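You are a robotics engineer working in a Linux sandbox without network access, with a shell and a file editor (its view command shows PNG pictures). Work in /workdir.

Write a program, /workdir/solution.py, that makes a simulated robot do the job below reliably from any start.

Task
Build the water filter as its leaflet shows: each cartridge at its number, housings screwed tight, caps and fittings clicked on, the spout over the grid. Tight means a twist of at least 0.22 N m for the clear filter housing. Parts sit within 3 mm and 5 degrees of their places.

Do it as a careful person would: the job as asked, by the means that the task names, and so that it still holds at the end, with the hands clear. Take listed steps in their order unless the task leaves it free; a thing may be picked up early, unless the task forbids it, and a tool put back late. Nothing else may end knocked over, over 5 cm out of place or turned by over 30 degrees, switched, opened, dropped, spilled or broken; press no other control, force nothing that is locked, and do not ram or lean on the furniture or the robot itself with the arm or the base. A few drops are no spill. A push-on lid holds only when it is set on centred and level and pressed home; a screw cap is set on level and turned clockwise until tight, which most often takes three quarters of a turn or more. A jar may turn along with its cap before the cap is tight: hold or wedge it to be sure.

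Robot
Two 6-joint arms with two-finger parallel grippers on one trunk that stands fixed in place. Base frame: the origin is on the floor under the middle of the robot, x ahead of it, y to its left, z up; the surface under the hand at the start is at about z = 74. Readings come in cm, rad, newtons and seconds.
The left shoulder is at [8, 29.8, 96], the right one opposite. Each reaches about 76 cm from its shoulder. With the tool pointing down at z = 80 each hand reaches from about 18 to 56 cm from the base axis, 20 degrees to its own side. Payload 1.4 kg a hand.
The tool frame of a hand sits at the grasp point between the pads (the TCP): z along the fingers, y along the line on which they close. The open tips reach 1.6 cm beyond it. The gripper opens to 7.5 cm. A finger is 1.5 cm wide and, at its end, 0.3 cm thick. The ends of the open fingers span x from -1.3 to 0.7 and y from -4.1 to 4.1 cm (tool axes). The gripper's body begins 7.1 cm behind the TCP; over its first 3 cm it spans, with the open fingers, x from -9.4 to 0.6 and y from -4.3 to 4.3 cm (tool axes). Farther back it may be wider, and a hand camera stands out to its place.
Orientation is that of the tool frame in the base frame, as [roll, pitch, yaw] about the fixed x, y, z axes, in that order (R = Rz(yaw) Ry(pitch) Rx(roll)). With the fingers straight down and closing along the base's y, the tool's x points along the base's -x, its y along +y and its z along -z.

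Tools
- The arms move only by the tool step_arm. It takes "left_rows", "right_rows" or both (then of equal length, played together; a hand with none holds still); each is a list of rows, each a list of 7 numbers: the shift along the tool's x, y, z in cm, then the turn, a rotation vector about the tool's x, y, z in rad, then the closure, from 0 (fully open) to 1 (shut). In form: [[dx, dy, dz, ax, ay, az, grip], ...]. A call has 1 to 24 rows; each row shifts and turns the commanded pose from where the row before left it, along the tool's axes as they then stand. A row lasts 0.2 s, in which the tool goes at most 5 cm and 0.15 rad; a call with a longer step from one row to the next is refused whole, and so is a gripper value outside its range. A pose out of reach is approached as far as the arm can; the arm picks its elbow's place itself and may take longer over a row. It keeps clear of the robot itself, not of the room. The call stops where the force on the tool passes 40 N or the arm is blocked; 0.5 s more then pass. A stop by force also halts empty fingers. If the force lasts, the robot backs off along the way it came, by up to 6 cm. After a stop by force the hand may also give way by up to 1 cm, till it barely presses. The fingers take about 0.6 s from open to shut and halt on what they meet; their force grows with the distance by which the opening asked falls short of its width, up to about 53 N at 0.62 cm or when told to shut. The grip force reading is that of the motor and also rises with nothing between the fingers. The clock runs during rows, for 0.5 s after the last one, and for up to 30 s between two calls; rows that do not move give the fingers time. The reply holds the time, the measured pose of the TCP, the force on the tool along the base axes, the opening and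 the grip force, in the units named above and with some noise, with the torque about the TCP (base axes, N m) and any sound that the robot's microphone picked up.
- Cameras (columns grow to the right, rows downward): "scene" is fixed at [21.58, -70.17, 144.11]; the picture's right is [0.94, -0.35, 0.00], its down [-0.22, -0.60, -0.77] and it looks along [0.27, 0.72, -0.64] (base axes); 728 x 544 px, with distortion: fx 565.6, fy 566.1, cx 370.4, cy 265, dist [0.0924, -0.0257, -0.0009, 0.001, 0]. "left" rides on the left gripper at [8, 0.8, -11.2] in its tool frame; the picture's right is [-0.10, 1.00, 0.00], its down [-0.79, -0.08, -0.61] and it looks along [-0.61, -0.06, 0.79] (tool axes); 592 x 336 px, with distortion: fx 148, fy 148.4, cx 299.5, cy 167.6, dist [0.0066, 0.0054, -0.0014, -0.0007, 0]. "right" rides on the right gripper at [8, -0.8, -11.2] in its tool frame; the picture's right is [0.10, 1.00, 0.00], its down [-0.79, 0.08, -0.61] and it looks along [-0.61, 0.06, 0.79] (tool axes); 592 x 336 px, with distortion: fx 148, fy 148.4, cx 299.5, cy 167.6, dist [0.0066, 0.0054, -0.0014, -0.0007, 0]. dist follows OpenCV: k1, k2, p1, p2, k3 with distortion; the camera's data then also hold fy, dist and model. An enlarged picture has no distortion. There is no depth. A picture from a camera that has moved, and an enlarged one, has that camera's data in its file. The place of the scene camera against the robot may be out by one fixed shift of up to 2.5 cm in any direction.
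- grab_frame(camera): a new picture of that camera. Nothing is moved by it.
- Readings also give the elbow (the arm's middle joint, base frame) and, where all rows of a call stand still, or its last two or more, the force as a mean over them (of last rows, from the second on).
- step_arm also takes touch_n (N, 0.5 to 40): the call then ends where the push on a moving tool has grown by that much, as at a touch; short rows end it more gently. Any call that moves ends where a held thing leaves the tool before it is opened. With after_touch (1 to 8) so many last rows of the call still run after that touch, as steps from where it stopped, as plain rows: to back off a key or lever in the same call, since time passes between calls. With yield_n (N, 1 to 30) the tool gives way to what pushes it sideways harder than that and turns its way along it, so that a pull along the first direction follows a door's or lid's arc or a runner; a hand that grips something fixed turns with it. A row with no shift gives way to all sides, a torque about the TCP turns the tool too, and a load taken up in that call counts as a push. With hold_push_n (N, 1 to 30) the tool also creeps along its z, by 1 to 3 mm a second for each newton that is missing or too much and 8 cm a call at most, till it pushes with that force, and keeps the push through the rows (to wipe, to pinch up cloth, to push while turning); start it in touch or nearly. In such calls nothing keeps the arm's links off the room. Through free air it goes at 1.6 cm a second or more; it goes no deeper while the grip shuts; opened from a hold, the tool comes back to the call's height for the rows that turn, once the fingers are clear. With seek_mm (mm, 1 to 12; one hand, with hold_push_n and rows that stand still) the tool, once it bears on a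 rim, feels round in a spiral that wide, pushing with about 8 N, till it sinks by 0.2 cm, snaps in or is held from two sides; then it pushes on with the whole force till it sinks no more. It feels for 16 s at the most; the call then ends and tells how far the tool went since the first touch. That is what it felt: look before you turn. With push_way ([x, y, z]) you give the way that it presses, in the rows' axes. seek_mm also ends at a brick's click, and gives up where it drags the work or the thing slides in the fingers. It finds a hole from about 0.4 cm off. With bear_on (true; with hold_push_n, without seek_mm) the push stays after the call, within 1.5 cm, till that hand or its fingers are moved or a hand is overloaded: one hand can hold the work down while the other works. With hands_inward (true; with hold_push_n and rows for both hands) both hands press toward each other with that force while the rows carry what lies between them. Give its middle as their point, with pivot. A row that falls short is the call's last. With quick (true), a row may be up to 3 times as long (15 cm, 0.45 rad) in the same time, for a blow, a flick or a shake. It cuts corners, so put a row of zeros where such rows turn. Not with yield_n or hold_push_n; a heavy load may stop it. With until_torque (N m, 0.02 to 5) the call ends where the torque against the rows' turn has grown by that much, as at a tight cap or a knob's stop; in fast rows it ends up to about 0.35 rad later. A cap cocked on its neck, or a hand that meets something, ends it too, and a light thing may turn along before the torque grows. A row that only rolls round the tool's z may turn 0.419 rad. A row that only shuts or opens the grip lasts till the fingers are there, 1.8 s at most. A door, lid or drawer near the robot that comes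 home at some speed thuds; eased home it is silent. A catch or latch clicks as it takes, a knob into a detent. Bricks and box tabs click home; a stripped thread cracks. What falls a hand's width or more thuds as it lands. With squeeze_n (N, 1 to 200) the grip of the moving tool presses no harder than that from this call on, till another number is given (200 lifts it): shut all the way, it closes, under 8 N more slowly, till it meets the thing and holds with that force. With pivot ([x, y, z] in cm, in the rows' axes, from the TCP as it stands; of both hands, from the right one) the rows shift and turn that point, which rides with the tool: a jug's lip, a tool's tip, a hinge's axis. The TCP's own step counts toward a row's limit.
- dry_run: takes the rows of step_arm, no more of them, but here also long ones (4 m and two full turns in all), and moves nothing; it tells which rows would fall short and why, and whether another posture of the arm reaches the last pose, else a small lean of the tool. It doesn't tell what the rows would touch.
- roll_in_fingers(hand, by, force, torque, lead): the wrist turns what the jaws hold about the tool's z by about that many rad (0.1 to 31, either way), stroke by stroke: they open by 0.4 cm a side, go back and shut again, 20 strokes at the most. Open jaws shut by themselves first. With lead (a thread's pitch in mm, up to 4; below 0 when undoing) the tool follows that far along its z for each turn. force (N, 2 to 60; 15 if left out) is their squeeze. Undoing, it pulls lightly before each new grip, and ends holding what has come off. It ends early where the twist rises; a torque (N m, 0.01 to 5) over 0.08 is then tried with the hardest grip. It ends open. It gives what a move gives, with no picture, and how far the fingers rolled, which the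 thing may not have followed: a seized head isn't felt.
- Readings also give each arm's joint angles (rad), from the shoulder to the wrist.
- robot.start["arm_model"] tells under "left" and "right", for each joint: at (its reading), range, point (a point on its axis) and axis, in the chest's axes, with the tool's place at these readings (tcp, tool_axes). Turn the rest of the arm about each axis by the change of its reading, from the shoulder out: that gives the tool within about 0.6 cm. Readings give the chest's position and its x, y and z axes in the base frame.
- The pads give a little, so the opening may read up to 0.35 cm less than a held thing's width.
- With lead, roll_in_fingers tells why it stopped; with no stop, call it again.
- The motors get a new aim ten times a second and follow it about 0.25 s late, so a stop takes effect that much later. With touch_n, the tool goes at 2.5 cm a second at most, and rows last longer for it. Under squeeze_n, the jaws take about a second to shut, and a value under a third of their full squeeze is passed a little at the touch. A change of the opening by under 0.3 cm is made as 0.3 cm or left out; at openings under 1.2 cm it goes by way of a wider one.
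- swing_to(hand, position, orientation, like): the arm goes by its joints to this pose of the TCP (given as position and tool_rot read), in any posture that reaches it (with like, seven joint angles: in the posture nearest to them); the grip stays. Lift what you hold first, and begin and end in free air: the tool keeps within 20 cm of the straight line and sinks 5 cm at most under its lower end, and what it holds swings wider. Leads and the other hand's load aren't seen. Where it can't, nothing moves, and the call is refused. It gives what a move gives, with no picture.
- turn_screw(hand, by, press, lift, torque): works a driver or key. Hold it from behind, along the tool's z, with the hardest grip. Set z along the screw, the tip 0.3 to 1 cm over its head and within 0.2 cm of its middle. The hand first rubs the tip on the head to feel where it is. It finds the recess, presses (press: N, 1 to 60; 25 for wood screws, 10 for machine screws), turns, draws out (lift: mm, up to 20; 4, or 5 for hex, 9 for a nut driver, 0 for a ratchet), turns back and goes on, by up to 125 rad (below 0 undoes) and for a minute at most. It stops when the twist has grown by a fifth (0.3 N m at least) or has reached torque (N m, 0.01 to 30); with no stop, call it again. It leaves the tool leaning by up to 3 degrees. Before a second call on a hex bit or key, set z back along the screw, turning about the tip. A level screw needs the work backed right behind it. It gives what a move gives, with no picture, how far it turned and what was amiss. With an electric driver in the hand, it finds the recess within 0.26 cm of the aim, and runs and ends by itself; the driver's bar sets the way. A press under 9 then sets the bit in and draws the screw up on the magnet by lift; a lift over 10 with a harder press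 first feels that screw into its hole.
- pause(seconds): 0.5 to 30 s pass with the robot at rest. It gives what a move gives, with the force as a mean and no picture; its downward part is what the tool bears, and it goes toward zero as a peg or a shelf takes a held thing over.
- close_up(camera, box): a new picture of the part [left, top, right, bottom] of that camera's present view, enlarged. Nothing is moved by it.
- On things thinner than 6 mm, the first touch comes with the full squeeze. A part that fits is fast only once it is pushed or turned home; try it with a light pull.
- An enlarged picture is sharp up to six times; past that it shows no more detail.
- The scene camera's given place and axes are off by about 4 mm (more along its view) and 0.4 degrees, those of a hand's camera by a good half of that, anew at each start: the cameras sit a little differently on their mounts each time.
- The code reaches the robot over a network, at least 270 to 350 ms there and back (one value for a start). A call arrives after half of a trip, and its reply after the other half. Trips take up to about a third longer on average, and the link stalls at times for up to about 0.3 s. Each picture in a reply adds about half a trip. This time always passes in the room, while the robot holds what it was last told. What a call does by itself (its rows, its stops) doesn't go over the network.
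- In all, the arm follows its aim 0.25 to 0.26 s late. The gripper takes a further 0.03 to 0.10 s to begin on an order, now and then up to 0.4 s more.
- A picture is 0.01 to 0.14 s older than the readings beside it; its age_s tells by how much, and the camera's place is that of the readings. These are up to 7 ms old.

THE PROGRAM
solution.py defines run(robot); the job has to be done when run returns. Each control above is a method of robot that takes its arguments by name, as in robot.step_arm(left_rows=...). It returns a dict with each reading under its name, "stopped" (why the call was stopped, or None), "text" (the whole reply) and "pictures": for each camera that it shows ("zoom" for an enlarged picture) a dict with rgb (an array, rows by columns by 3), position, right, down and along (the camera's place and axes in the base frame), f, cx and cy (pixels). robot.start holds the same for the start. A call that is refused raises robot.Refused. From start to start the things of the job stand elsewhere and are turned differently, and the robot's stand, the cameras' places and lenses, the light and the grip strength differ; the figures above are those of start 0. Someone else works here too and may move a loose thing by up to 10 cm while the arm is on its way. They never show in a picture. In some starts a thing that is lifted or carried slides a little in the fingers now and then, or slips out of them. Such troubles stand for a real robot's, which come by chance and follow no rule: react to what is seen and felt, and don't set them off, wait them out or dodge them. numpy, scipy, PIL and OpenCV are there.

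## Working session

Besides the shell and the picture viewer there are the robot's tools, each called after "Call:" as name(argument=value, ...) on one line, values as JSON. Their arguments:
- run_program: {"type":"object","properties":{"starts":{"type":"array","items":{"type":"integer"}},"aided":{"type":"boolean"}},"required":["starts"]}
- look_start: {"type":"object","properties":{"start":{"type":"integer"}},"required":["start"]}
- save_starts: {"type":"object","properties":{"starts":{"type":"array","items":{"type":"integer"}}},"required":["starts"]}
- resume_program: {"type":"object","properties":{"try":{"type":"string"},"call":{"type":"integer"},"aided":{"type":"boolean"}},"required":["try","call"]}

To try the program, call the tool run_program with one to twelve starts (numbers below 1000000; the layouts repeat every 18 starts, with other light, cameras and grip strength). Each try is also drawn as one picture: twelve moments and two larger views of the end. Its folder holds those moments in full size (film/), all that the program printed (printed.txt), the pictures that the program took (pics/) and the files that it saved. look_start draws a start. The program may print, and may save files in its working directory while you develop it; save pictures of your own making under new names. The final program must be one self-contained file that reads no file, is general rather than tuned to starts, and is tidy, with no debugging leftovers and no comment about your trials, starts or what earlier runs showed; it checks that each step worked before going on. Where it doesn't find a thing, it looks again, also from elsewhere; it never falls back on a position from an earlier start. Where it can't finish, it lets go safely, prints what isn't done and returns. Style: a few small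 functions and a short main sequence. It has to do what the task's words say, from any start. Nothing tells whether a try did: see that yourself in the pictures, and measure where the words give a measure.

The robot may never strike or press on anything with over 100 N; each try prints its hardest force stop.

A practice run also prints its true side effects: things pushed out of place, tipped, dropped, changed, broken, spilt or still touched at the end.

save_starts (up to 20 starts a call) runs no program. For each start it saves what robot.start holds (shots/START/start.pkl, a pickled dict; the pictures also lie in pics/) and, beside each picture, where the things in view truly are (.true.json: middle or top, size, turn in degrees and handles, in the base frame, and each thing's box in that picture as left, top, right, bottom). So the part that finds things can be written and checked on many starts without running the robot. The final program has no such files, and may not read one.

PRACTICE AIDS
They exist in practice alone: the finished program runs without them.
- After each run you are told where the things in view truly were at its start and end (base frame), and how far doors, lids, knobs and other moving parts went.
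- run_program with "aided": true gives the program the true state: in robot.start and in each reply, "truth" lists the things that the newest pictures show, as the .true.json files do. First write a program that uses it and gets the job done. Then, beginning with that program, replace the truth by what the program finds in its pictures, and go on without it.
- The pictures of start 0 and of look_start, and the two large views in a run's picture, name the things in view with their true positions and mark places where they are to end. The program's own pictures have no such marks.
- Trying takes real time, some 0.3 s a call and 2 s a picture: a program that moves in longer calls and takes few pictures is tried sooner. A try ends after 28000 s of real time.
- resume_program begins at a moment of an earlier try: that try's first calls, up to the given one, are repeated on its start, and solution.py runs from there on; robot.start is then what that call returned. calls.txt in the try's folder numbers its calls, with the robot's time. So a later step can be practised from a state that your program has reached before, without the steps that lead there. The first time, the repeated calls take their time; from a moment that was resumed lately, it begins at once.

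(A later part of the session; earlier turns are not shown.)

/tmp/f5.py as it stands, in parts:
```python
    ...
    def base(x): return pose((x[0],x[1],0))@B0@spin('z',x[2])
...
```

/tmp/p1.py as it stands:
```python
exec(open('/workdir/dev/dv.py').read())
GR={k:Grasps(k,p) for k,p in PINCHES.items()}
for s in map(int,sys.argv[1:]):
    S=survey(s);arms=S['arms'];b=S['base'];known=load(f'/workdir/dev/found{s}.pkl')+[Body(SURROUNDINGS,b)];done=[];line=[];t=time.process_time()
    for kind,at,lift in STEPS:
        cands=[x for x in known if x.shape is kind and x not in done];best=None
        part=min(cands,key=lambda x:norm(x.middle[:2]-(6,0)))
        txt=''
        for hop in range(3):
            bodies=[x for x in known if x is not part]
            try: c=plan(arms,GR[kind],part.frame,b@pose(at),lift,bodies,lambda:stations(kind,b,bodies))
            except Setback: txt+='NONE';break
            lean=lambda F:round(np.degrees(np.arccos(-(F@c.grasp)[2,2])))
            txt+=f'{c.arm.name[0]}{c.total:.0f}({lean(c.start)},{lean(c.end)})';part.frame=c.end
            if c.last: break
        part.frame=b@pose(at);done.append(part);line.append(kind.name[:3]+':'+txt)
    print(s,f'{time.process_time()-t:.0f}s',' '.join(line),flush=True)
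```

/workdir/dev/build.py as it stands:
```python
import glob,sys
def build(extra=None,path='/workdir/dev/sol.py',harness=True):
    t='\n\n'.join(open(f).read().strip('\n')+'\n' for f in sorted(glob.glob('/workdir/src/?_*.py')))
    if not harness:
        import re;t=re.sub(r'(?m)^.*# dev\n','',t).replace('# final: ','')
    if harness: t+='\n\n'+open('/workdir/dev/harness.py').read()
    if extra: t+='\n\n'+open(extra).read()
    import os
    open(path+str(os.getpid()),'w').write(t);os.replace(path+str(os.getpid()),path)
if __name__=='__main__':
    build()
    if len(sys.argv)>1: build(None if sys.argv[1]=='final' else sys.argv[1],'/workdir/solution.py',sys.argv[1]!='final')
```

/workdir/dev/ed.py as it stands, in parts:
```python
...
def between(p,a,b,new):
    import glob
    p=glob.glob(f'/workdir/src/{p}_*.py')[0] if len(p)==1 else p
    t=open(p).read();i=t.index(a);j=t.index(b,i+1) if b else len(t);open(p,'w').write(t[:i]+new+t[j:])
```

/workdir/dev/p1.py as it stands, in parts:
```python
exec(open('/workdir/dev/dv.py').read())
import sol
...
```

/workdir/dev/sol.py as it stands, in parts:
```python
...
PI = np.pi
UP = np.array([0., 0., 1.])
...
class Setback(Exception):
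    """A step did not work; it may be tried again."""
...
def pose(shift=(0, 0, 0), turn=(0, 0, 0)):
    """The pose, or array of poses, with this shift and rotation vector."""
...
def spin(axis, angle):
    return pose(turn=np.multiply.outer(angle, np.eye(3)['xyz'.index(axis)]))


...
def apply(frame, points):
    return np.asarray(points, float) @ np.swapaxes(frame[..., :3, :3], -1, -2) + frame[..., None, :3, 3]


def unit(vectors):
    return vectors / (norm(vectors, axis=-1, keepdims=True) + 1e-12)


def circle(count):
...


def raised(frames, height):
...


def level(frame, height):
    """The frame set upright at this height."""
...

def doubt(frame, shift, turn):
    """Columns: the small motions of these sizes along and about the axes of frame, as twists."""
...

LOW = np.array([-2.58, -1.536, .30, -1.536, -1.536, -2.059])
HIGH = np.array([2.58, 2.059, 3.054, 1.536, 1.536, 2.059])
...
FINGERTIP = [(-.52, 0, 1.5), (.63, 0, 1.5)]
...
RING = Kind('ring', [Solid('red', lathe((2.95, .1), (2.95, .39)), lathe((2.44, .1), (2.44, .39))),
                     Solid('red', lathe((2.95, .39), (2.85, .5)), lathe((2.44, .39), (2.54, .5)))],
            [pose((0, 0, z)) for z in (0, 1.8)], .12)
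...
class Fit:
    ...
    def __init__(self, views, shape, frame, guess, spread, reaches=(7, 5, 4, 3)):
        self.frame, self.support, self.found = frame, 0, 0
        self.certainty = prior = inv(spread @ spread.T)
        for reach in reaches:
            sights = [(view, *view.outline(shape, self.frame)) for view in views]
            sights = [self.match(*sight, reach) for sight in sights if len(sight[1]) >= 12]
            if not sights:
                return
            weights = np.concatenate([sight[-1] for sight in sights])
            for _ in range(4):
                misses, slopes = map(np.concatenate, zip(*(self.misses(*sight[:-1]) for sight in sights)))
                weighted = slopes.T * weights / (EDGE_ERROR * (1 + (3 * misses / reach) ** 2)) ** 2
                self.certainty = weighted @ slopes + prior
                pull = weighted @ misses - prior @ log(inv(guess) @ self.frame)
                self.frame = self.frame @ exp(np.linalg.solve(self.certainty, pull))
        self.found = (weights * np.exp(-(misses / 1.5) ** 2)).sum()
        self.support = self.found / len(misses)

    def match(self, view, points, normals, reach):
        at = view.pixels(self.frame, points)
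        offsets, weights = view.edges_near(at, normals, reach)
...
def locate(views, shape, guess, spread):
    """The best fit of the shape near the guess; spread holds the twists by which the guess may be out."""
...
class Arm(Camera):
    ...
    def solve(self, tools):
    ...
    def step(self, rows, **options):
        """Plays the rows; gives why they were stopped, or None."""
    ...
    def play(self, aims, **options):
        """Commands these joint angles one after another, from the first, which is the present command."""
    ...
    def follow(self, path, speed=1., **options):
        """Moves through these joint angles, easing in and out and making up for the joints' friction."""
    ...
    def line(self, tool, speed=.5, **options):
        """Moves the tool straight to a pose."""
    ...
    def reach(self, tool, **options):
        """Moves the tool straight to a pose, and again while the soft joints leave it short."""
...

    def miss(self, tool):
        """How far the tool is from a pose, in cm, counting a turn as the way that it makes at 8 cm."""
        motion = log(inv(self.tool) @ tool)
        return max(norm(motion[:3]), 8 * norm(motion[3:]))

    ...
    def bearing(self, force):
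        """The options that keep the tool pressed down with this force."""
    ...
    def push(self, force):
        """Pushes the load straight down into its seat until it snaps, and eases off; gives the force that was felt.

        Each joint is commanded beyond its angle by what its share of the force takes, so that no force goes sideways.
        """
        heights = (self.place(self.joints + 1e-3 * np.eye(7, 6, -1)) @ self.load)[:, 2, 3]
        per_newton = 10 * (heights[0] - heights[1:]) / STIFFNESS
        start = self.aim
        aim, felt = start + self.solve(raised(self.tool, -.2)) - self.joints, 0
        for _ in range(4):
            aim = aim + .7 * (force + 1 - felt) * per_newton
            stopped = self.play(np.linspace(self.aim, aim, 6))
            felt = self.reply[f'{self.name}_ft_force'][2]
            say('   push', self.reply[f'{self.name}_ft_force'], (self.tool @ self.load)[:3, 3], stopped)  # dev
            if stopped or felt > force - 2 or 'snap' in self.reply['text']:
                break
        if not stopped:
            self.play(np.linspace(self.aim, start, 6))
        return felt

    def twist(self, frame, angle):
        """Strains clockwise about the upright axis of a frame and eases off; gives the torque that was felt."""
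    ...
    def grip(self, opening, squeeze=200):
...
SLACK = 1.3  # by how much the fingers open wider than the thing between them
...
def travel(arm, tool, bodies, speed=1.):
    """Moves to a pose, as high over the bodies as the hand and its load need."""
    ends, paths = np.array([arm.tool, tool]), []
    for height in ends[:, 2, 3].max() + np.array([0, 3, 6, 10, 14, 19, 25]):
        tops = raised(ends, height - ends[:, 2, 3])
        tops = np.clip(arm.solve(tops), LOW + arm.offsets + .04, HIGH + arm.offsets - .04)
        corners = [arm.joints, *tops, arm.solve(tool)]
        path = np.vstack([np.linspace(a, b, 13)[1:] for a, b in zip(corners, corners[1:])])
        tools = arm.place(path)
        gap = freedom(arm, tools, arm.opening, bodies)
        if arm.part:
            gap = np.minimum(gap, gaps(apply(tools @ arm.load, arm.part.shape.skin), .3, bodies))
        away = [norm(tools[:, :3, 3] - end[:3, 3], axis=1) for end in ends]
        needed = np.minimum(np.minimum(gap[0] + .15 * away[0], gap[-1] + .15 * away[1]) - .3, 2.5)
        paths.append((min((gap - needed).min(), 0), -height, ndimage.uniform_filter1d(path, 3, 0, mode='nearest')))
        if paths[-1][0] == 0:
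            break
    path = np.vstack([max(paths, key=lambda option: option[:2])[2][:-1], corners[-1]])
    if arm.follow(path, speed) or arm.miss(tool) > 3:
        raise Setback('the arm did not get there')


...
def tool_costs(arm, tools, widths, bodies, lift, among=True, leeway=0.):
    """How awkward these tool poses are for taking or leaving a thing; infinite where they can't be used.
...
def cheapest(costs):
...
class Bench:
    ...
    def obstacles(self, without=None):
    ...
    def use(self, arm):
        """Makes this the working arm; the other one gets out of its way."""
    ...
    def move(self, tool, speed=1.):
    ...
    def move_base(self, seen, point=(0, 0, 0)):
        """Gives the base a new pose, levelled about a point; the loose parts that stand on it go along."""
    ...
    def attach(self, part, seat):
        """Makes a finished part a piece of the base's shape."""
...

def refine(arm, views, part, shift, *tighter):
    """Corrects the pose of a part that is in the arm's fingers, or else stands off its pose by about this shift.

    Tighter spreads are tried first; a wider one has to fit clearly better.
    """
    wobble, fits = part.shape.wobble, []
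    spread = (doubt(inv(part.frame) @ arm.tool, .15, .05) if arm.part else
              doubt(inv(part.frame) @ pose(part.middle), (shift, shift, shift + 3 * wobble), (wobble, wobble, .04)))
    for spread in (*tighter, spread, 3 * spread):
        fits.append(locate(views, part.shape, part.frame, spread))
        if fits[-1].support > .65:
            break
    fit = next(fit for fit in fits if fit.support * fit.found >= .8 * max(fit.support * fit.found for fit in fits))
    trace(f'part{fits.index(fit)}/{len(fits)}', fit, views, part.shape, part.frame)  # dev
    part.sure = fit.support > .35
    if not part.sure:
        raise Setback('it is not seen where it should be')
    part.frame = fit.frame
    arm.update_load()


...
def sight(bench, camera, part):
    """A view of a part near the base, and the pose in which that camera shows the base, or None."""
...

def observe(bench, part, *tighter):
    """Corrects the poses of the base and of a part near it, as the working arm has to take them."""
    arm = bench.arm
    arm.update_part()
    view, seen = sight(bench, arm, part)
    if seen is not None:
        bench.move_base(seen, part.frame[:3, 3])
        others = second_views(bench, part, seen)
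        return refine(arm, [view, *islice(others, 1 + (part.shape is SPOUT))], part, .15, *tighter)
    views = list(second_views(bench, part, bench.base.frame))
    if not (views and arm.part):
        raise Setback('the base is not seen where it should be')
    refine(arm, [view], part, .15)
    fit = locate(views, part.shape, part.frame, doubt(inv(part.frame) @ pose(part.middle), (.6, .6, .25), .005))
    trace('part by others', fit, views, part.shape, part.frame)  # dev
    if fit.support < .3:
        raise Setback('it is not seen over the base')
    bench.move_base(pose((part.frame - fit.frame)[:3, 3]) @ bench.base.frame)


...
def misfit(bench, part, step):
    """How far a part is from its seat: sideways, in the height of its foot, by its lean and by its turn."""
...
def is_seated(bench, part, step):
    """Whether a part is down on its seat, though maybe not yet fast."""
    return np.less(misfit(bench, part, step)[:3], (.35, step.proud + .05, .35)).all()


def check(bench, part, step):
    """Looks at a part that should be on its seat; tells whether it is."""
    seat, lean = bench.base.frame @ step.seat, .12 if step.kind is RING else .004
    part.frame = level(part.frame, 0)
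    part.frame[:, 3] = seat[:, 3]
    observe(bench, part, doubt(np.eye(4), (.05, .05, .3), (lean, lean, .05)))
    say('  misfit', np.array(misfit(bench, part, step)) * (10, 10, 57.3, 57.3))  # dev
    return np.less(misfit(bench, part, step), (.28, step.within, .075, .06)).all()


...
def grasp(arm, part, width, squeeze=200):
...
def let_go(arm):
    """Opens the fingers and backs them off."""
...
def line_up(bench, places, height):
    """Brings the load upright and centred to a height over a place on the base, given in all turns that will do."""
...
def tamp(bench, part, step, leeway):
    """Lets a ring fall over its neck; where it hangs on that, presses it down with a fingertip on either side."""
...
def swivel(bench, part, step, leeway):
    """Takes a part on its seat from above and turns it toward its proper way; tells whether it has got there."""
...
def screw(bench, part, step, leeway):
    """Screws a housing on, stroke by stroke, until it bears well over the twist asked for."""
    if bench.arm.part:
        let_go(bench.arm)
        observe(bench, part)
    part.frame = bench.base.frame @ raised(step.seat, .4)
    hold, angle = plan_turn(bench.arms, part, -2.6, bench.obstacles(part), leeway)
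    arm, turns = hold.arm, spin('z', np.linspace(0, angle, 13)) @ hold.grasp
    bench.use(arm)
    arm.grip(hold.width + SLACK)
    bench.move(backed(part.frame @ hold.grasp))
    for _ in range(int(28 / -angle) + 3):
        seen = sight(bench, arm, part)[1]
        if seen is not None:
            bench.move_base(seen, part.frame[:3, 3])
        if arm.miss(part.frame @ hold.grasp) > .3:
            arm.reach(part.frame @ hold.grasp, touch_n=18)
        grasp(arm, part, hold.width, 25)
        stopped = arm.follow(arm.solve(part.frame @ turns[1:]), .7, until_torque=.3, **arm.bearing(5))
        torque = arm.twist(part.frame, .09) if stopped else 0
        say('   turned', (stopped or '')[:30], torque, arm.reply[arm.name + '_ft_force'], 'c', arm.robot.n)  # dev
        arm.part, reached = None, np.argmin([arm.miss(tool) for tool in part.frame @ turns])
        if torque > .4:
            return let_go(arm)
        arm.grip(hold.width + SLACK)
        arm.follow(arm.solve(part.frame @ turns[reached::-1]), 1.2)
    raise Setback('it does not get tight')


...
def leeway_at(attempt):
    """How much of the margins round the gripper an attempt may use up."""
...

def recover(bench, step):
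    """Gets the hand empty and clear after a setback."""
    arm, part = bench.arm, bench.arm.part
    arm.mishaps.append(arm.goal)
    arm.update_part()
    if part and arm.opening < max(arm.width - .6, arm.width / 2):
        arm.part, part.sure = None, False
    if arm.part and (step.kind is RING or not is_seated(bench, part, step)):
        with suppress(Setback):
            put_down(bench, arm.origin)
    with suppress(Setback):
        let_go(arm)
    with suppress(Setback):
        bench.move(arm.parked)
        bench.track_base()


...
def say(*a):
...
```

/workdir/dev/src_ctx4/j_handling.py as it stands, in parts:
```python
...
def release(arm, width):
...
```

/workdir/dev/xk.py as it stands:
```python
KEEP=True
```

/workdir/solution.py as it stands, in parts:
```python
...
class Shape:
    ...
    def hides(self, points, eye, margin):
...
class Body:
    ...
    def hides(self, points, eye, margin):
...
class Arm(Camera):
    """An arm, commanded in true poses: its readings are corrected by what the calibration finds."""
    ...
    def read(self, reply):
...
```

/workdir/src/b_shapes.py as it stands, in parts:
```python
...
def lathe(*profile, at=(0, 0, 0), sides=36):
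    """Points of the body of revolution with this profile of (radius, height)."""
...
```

```bash
cd /workdir/dev; cat > /tmp/e2.py <<'EOF'
import sys;sys.path.insert(0,'/workdir/dev');from ed import *
sub('a','LOW = np.array([-2.58, -1.536, .30, -1.536, -1.536, -2.059])','LOW = np.array([-2.58, -1.536, .56, -1.536, -1.536, -2.059])  # with a straighter elbow the force readings run wild')
sub('h','''        tops = raised(ends, height - ends[:, 2, 3])
        tops = np.clip(arm.solve(tops), LOW + arm.offsets + .04, HIGH + arm.offsets - .04)
        corners = [arm.joints, *tops, arm.solve(tool)]
''','''        tops, low = arm.solve(raised(ends, height - ends[:, 2, 3])), LOW + arm.offsets + .06
        tops += np.outer(np.maximum(low[2] - tops[:, 2], 0), (0, -.5, 1, -.5, 0, 0))
        corners = [arm.joints, *np.clip(tops, low, HIGH + arm.offsets - .06), arm.solve(tool)]
''')
sub('e','''    def miss(self, tool):''','''    def settle(self, tool):
        """Moves gently toward a pose, and then takes out the strain from whatever it has met."""
        lead, trail = self.aim - self.angles, self.trail
        if not self.line(tool, .3, touch_n=10):
            self.play([self.aim, self.angles + lead])
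            self.trail = trail

    def miss(self, tool):''')
sub('j','''def refine(arm, views, part, shift, *tighter):''','''def refine(arm, views, part, shift, *likely):''')
sub('j','''    Tighter spreads are tried first; a wider one has to fit clearly better.''','''    likely: pairs of a rise and a spread to be tried first; a later one has to fit clearly better.''')
sub('j','''    for spread in (*tighter, spread, 3 * spread):
        fits.append(locate(views, part.shape, part.frame, spread))''','''    for rise, spread in (*likely, (0, spread), (0, 3 * spread)):
        fits.append(locate(views, part.shape, raised(part.frame, rise), spread))''')
sub('j','def observe(bench, part, *tighter):','''def look_at_base(bench, part):
    """Corrects the base's pose near a part, as the working arm has to take it; gives the view and what it showed."""
    view, seen = sight(bench, bench.arm, part)
    if seen is not None:
        bench.move_base(seen, part.frame[:3, 3])
    return view, seen


def observe(bench, part, *likely):''')
sub('j','''    view, seen = sight(bench, arm, part)
    if seen is not None:
        bench.move_base(seen, part.frame[:3, 3])
        others''','''    view, seen = look_at_base(bench, part)
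    if seen is not None:
        others''')
sub('j','part, .15, *tighter)','part, .15, *likely)')
sub('j','''    return np.less(misfit(bench, part, step)[:3], (.35, step.proud + .05, .35)).all()''','''    return np.less(misfit(bench, part, step)[:2], (.4, step.proud + .05)).all()''')
between('j','''    seat, lean = bench.base.frame @ step.seat''','''    say('  misfit\'''','''    part.frame = level(part.frame, 0)
    part.frame[:, 3] = (bench.base.frame @ step.seat)[:, 3]
    upright, hanging = doubt(pose(), (.05, .05, .3), (.004, .004, .05)), doubt(pose(), (.12, .12, .2), (.2, .2, .05))
    observe(bench, part, (0, upright), *[(.85, hanging)] * (step.kind is RING))
''')
sub('i',"2.25, 'tamp', 1.65)","2.25, 'tamp', 2.4)")
sub('i',".8, 'screw', 1.1, .35)",".8, 'screw', 1.35, .35)")
sub('k','''    arm.line(raised(tool, -.5), .3, touch_n=9)''','''    arm.settle(raised(tool, -.5))''')
sub('k','''def line_up(bench, places, height):''','''def line_up(bench, places, height, from_above=True):''')
sub('k','''    for attempt, rise in enumerate((2, 0, 0, 0, 0, 0)):''','''    for attempt, rise in list(enumerate((2, 0, 0, 0, 0, 0)))[not from_above:]:''')
sub('k','''    arm.line(raised(arm.tool, (bench.base.frame @ place - part.frame)[2, 3] + height), .3, touch_n=10)''','''    arm.settle(raised(arm.tool, (bench.base.frame @ place - part.frame)[2, 3] + height))''')
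sub('k','''    for shift in pose([(0, 0, 0)] * 2 + list(lathe((.3, 0), sides=5))):
        line_up(bench, shift @ places, last)''','''    for tap, shift in enumerate(pose([(0, 0, 0)] * 2 + list(lathe((.25, 0), sides=5)))):
        line_up(bench, shift @ places, last, tap == 0)''')
between('k','def tamp(','def swivel(','''def tamp(bench, part, step, leeway):
    """Lets a ring fall over its neck; if it already hangs on that, presses its high side down with the shut fingers."""
    if bench.arm.part:
        return let_go(bench.arm)
    high = np.r_[-unit((inv(bench.base.frame) @ part.frame)[:2, 2]), 0]
    turns = (spin('z', circle(24))[:, None] @ spin('y', PI) @ spin('x', np.linspace(-.9, .9, 13))).reshape(-1, 4, 4)
    tools = step.seat @ pose(2.7 * high + 2.4 * UP) @ turns @ pose(-np.mean(FINGERTIP, 0))
    outward = turns[:, :3, 0] @ high
    costs = [tool_costs(arm, bench.base.frame @ tools, 0, bench.obstacles(part), 3, leeway=leeway) + (arm is not bench.arm)
             for arm in bench.arms]
    side, index = cheapest(np.array(costs) + 3 * turns[:, 2, 2] + outward / 2 - outward ** 2)
    arm = bench.arms[side]
    bench.use(arm)
    arm.grip(0)
    bench.move(raised(bench.base.frame @ tools[index], 2))
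    look_at_base(bench, part)
    for beyond in (0, .3):
        arm.reach(bench.base.frame @ pose(beyond * high) @ tools[index])
        arm.line(raised(arm.tool, -1.5), .3)
        tip = apply(inv(bench.base.frame @ step.seat) @ arm.tool, FINGERTIP).mean(0); say('   tamp', arm.name, 'r,z', np.array([tip @ high, tip[2]]), arm.reply[arm.name + '_ft_force'], 'out', outward[index], 'lean', np.degrees(np.arccos(-turns[index, 2, 2])))  # dev
    arm.line(raised(arm.tool, 4))


''')
between('k','''    for _ in range(int(28 / -angle) + 3):''',None,'''    for stroke in range(int(28 / -angle) + 2):
        if stroke % 3 == 0:
            look_at_base(bench, part)
        if arm.miss(part.frame @ hold.grasp) > .3:
            arm.reach(part.frame @ hold.grasp, touch_n=18)
        grasp(arm, part, hold.width, 25)
        reached = 0
        for _ in range(3):
            stopped = arm.follow(arm.solve(part.frame @ turns[reached + 1:]), until_torque=.3, **arm.bearing(5))
            torque = arm.twist(part.frame, .09) if stopped else 0
            say('   turned', (stopped or '')[:30], torque, arm.reply[arm.name + '_ft_force'], 'c', arm.robot.n)  # dev
            if torque > .4:
                return let_go(arm)
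            reached = np.argmin([arm.miss(tool) for tool in part.frame @ turns])
            if reached > 8:
                break
        arm.part = None
        arm.grip(hold.width + SLACK)
        arm.follow(arm.solve(part.frame @ turns[reached::-1]), 1.2)
    raise Setback('it does not get tight')
''')
between('l','''    if step.fastening:
        {'tamp\'''','''

def recover''','''    for _ in range(4):
        if step.fastening:
            {'tamp': tamp, 'click': click, 'screw': screw}[step.fastening](bench, part, step, leeway_at(attempt))
        else:
            let_go(bench.arm)
        if check(bench, part, step):
            return bench.attach(part, step.seat)
        if not (step.fastening and is_seated(bench, part, step)):
            break
    raise Setback('it does not sit right')
''')
EOF
python /tmp/e2.py; python build.py xk.py; (python p1.py 0 1 2 3 4 5 6 7 8 > /tmp/pa.txt 2>&1 &  python p1.py 9 10 11 12 13 14 15 16 17 > /tmp/pb.txt 2>&1; wait); cat /tmp/pa.txt /tmp/pb.txt | cut -c1-560
```

```text
0 35s rin:r6(42,42) rin:r5(28,28) rin:r4(22,21) whi:l3(21,21) bla:l4(28,28) ora:l4(42,42) cap:l6(21,21) cap:l6(28,28) cap:l7(42,42) hou:l9(22,22)l3(34,56)/-135 hou:l4(42,42)/-95 hou:l5(50,49)/-108 dis:l8(28,28) gri:r5(28,28) elb:r5(27,63)/r110@35/r55@35 kno:r4(7,7) spo:r8(51,49)/l151@7/l14@21
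1 47s rin:r5(12,14) rin:r4(7,7) rin:r4(2,0) whi:l3(21,21) bla:l3(35,35) ora:r3(14,14) cap:l6(20,21) cap:r6(12,14) cap:r7(34,35) hou:l8(15,15)l3(27,63)/-122 hou:l4(42,42)/-122 hou:l5(56,56)/-149 dis:r8(28,28) gri:r5(7,7) elb:r10(8,7)r4(27,63)/r-123@35/r-27@7 kno:r3(2,0) spo:r10(12,16)r5(27,70)/l108@7/r27@14
2 37s rin:r9(52,49) rin:r6(44,42) rin:r5(30,28) whi:l4(29,28) bla:l4(35,35) ora:l4(42,42) cap:l6(28,28) cap:l7(36,35) cap:l7(41,42) hou:l4(42,42)/-95 hou:l10(36,36)l4(41,49)/-108 hou:l11(43,43)l4(6,84)/-95 dis:l8(27,28) gri:r7(42,42) elb:l11(5,2)l5(27,63)/r-109@35/r-41@7 kno:r4(28,28) spo:l8(52,56)/l120@7
/workdir/dev/p1.py:3: RuntimeWarning: invalid value encountered in cast
  def quiet(*a): LOG.append(' '.join(str(np.round(x,0).astype(int)) if isinstance(x,(float,np.floating)) else str(x) for x in a))
3 32s ROOM   room elbow 3 -9223372036854775808  plan left 11 3 station lean 8 13 w 3[-14.   7.]   room elbow 3 -9223372036854775808 rin:l5(41,42) rin:r5(13,7) rin:r4(10,7) whi:l2(7,7) bla:l3(14,14) ora:l3(14,14) cap:l4(6,7) cap:l4(7,7) cap:l5(36,35) hou:l7(6,84)/-149 hou:l3(21,21)/-135 hou:l5(145,56)/-122 dis:r7(21,21) gri:r9(0,0)r5(28,28) elb:l5(27,63)/l-120@35 kno:r5(21,21) spo:r8(22,70)/l120@7
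4 30s rin:l5(42,35) rin:r6(28,35) rin:r4(16,21) whi:l3(8,7) bla:l3(14,14) ora:l3(21,21) cap:l4(7,7) cap:l4(9,7) cap:l6(9,7) hou:l3(21,21)/-149 hou:l4(33,56)/-135 hou:l4(35,35)/-122 dis:l7(28,28) gri:r9(1,0)l4(7,7) elb:l11(7,8)l5(27,63)/l-123@35/l-27@0 kno:l3(0,0) spo:r6(29,63)/l135@7
5 41s rin:r5(29,28) rin:r4(7,7) rin:r4(8,7) whi:l2(14,14) bla:l3(21,21) ora:l3(35,35) cap:l5(8,7) cap:l5(22,21) cap:l6(30,28) hou:l8(23,22)l3(41,49)/-135 hou:l3(35,35)/-122 hou:l7(131,42)/-149 dis:r12(7,7)r8(28,28) gri:r8(1,0) elb:r6(22,63)/r-124@35/r-41@0 kno:r3(1,0) spo:r6(32,70)/l107@7/l13@21
6 39s rin:l5(27,35) rin:r6(34,35) rin:r5(30,21) whi:l3(14,14) bla:l3(14,14) ora:l3(21,21) cap:l4(7,7) cap:l4(5,7) cap:l6(21,21) hou:l3(21,21)/-149 hou:l9(153,63)l3(28,28)/-135 hou:l5(139,49)/-122 dis:l8(26,28) gri:r5(28,28) elb:l10(1,2)l5(27,63)/l-123@35/l-27@0 kno:r5(44,42) spo:r6(20,70)/l120@7
7 23s rin:r6(41,42) rin:r5(34,35) rin:r7(34,28) whi:l3(15,14) bla:l4(21,21) ora:l4(35,35) cap:l5(14,14) cap:l5(21,21) cap:l7(36,35) hou:l4(29,28)/-122 hou:l5(5,84)/-108 hou:l6(153,63)/-95 dis:l12(1,0)l7(28,28) gri:r5(28,28) elb:r11(2,0)l5(27,63)/r-109@35/r-41@0 kno:r3(14,14) spo:l5(56,56)/l-15@14
8 34s rin:r6(43,42) rin:r6(30,28) rin:r5(37,35) whi:l3(14,14) bla:l4(21,21) ora:l4(35,35) cap:l5(7,7) cap:l6(20,21) cap:l6(36,35) hou:l4(28,28)/-122 hou:l9(14,15)l4(20,70)/-122 hou:l6(152,63)/-95 dis:l8(28,28) gri:r5(28,28) elb:l10(3,2)l5(27,63)/r-109@35/r-41@0 kno:r3(13,14) spo:r9(25,77)/l107@14/l13@14
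/workdir/dev/sol.py:1242: RuntimeWarning: invalid value encountered in arccos
  say('  turn', arms[arm].name, np.degrees(angles[length + 1]), 'of', np.degrees(angle), 'cost', costs[length, arm, turn, index], 'lean', np.degrees(np.arccos(-grasps.frames[index][2, 2])), grasps.frames[index][2, 3])  # dev
/workdir/dev/p1.py:3: RuntimeWarning: invalid value encountered in cast
  def quiet(*a): LOG.append(' '.join(str(np.round(x,0).astype(int)) if isinstance(x,(float,np.floating)) else str(x) for x in a))
9 45s rin:r4(8,7) rin:r4(6,7) rin:r3(1,0) whi:l2(8,7) bla:l3(14,14) ora:l3(21,21) cap:l4(5,7) cap:l4(7,7) cap:l6(21,21) hou:l4(7,84)/-149 hou:l9(36,36)l3(41,49)/-135 hou:l6(6,84)/-149 dis:r9(21,21) gri:r5(27,28) elb:r10(14,14)r5(27,63)/r80@-9223372036854775808/r40@35 kno:r2(7,7) spo:r6(22,70)/l93@14/l27@28
10 29s   room housing 2 3 rin:r6(35,35) rin:r5(15,28) rin:r5(20,21) whi:l3(8,7) bla:l3(14,14) ora:l3(21,21) cap:l4(6,7) cap:l5(8,7) cap:l6(20,21) hou:l7(6,84)/-149 hou:l6(153,63)/-149 hou:l4(35,35)/-122 dis:r12(1,0)r8(28,28) gri:r5(28,28) elb:l10(1,2)l5(27,63)/l-120@35 kno:r4(7,7) spo:r6(8,84)/l121@7/l14@21
11 45s rin:l5(38,35) rin:r5(30,28) rin:r4(8,7) whi:l3(14,14) bla:l3(21,21) ora:l4(35,35) cap:l5(15,14) cap:l6(20,21) cap:l7(34,35) hou:l10(158,158)l3(41,49)/-122 hou:l4(35,35)/-108 hou:l5(152,63)/-122 dis:l8(28,28) gri:r9(1,0)l4(7,7) elb:l8(23,63)/l110@35/r55@35 kno:r3(8,7) spo:r11(4,6)l5(27,70)/l151@14/l14@14
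12 30s ROOM   room elbow 5 -9223372036854775808  plan left 16 5 station lean 26 27 w 3[-13.  32.]   room elbow 5 -9223372036854775808 rin:r8(40,42) rin:r6(37,35) rin:r5(15,21) whi:l3(14,14) bla:l3(21,21) ora:l4(35,35) cap:l5(8,7) cap:l6(6,7) cap:l6(29,28) hou:l6(139,49)/-135 hou:l4(35,35)/-122 hou:l7(13,77)/-95 dis:r8(28,28) gri:r5(28,28) elb:l6(34,56)/l110@35/r55@35 kno:r4(12,14) spo:r10(6,16)r5(27,70)/l122@7/l14@14
13 22s rin:r7(41,42) rin:r6(35,35) rin:r5(21,21) whi:l3(22,21) bla:l4(35,35) ora:l4(42,42) cap:l6(20,21) cap:l7(28,28) cap:l7(43,42) hou:l4(35,35)/-108 hou:l6(139,49)/-95 hou:l5(34,56)/-108 dis:r8(28,28) gri:r5(28,28) elb:l6(35,56)/r-120@35 kno:r3(7,7) spo:r7(14,77)/l136@7/l14@21
14 29s rin:l6(41,42) rin:r6(33,35) rin:r5(20,21) whi:l3(14,14) bla:l4(21,21) ora:l4(35,35) cap:l5(13,14) cap:l6(21,21) cap:l6(34,35) hou:l4(28,28)/-122 hou:l4(35,35)/-108 hou:l10(43,43)l4(34,56)/-95 dis:l8(27,28) gri:r9(0,0)r5(28,28) elb:r7(41,49)/r90@35 kno:r3(14,14) spo:r7(17,84)/l136@14/l14@14
15 28s   room housing 3 4 rin:r7(49,49) rin:r6(34,35) rin:r6(35,35) whi:l4(28,28) bla:l4(35,35) ora:l5(49,49) cap:l6(28,28) cap:l7(35,35) cap:l8(43,42) hou:l8(159,70)/-95 hou:l11(35,36)l4(20,70)/-81 hou:l11(22,22)l4(34,56)/-81 dis:r8(36,35) gri:r6(34,35) elb:r6(27,63)/r96@35/r69@35 kno:r3(29,28) spo:r10(6,84)/l122@7/l13@21
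16 116s ROOMFAIL   room housing 3 -9223372036854775808 ROOMFAIL   room housing 3 -9223372036854775808 ROOM   room housing 3 -9223372036854775808  plan left 16 3 station lean 42 43 w 6[-17.  30.]   room housing 3 -9223372036854775808 rin:r12(41,42)l4(0,0) rin:r7(42,42) rin:r6(43,42) whi:l3(28,28) bla:l4(29,28) ora:l4(41,42) cap:l6(20,21) cap:l6(27,28) cap:l7(43,42) hou:l4(36,35)/-122 hou:l9(140,49)/-108 hou:l8(13,77)/-95 dis:r8(29,28) gri:r6(42,42) elb:l6(24,63)/r-109@35/r-41@35 kno:r4(28,28) spo:r6(27,70)/l121@7/l14@14
17 26s rin:r5(7,7) rin:r4(12,7) rin:r4(12,7) whi:l3(22,21) bla:l4(35,35) ora:r4(28,28) cap:r6(20,21) cap:r6(7,7) cap:r7(35,35) hou:l4(35,35)/-108 hou:l4(42,42)/-122 hou:l5(56,56)/-149 dis:l10(29,28) gri:r5(27,28) elb:r3(17,63)/r-123@35/r-27@7 kno:r3(1,0) spo:l8(67,56)/r-15@14
```

```bash
cd /workdir/dev
echo "KEEP=True;TRIES=5;LIMIT=140" > xk.py; python build.py xk.py; python -c "
import ast;ast.parse(open('/workdir/solution.py').read());print('ok')"; sed -n '/^def screw/,$p' ../src/k_handling.py; sed -n '/^def fit_part/,/^def recover/p' ../src/l_main.py; df -h /workdir | tail -1
```

```text
ok
def screw(bench, part, step, leeway):
    """Screws a housing on, stroke by stroke, until it bears well over the twist asked for."""
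    if bench.arm.part:
        let_go(bench.arm)
        observe(bench, part)
    part.frame = bench.base.frame @ raised(step.seat, .4)
    hold, angle = plan_turn(bench.arms, part, -2.6, bench.obstacles(part), leeway)
    arm, turns = hold.arm, spin('z', np.linspace(0, angle, 13)) @ hold.grasp
    bench.use(arm)
    arm.grip(hold.width + SLACK)
    bench.move(backed(part.frame @ hold.grasp))
    for stroke in range(int(28 / -angle) + 2):
        if stroke % 3 == 0:
            look_at_base(bench, part)
        if arm.miss(part.frame @ hold.grasp) > .3:
            arm.reach(part.frame @ hold.grasp, touch_n=18)
        grasp(arm, part, hold.width, 25)
        reached = 0
        for _ in range(3):
            stopped = arm.follow(arm.solve(part.frame @ turns[reached + 1:]), until_torque=.3, **arm.bearing(5))
            torque = arm.twist(part.frame, .09) if stopped else 0
            say('   turned', (stopped or '')[:30], torque, arm.reply[arm.name + '_ft_force'], 'c', arm.robot.n)  # dev
            if torque > .4:
                return let_go(arm)
            reached = np.argmin([arm.miss(tool) for tool in part.frame @ turns])
            if reached > 8:
                break
        arm.part = None
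        arm.grip(hold.width + SLACK)
        arm.follow(arm.solve(part.frame @ turns[reached::-1]), 1.2)
    raise Setback('it does not get tight')
def fit_part(bench, step, attempt):
    """Brings a part to its seat, makes it fast and checks it."""
    part = choose_part(bench, step, attempt)
    for _ in range(5):
        if bench.arm.part or (step.fastening and is_seated(bench, part, step)):
            break
        if not (part.sure or inspect(bench, part)):
            raise Setback('it is not where it was left')
        carry(bench, part, step, leeway_at(attempt))
    else:
        raise Setback('it does not get to its seat')
    for _ in range(4):
        if step.fastening:
            {'tamp': tamp, 'click': click, 'screw': screw}[step.fastening](bench, part, step, leeway_at(attempt))
        else:
            let_go(bench.arm)
        if check(bench, part, step):
            return bench.attach(part, step.seat)
        if not (step.fastening and is_seated(bench, part, step)):
            break
    raise Setback('it does not sit right')


def recover(bench, step):
/dev/vda        252G   25G   57G  31% /
```

```bash
cd /workdir; ls; wc -l solution.py src/*.py
```

```text
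dev
pics
runs
shots
solution.py
src
start0
  1939 solution.py
   141 src/a_geometry.py
   164 src/b_shapes.py
   124 src/c_parts.py
   161 src/d_vision.py
   263 src/e_arm.py
   106 src/f_finding.py
   105 src/g_calibration.py
   197 src/h_planning.py
    58 src/i_job.py
   213 src/j_bench.py
   207 src/k_handling.py
   102 src/l_main.py
  3780 total
```

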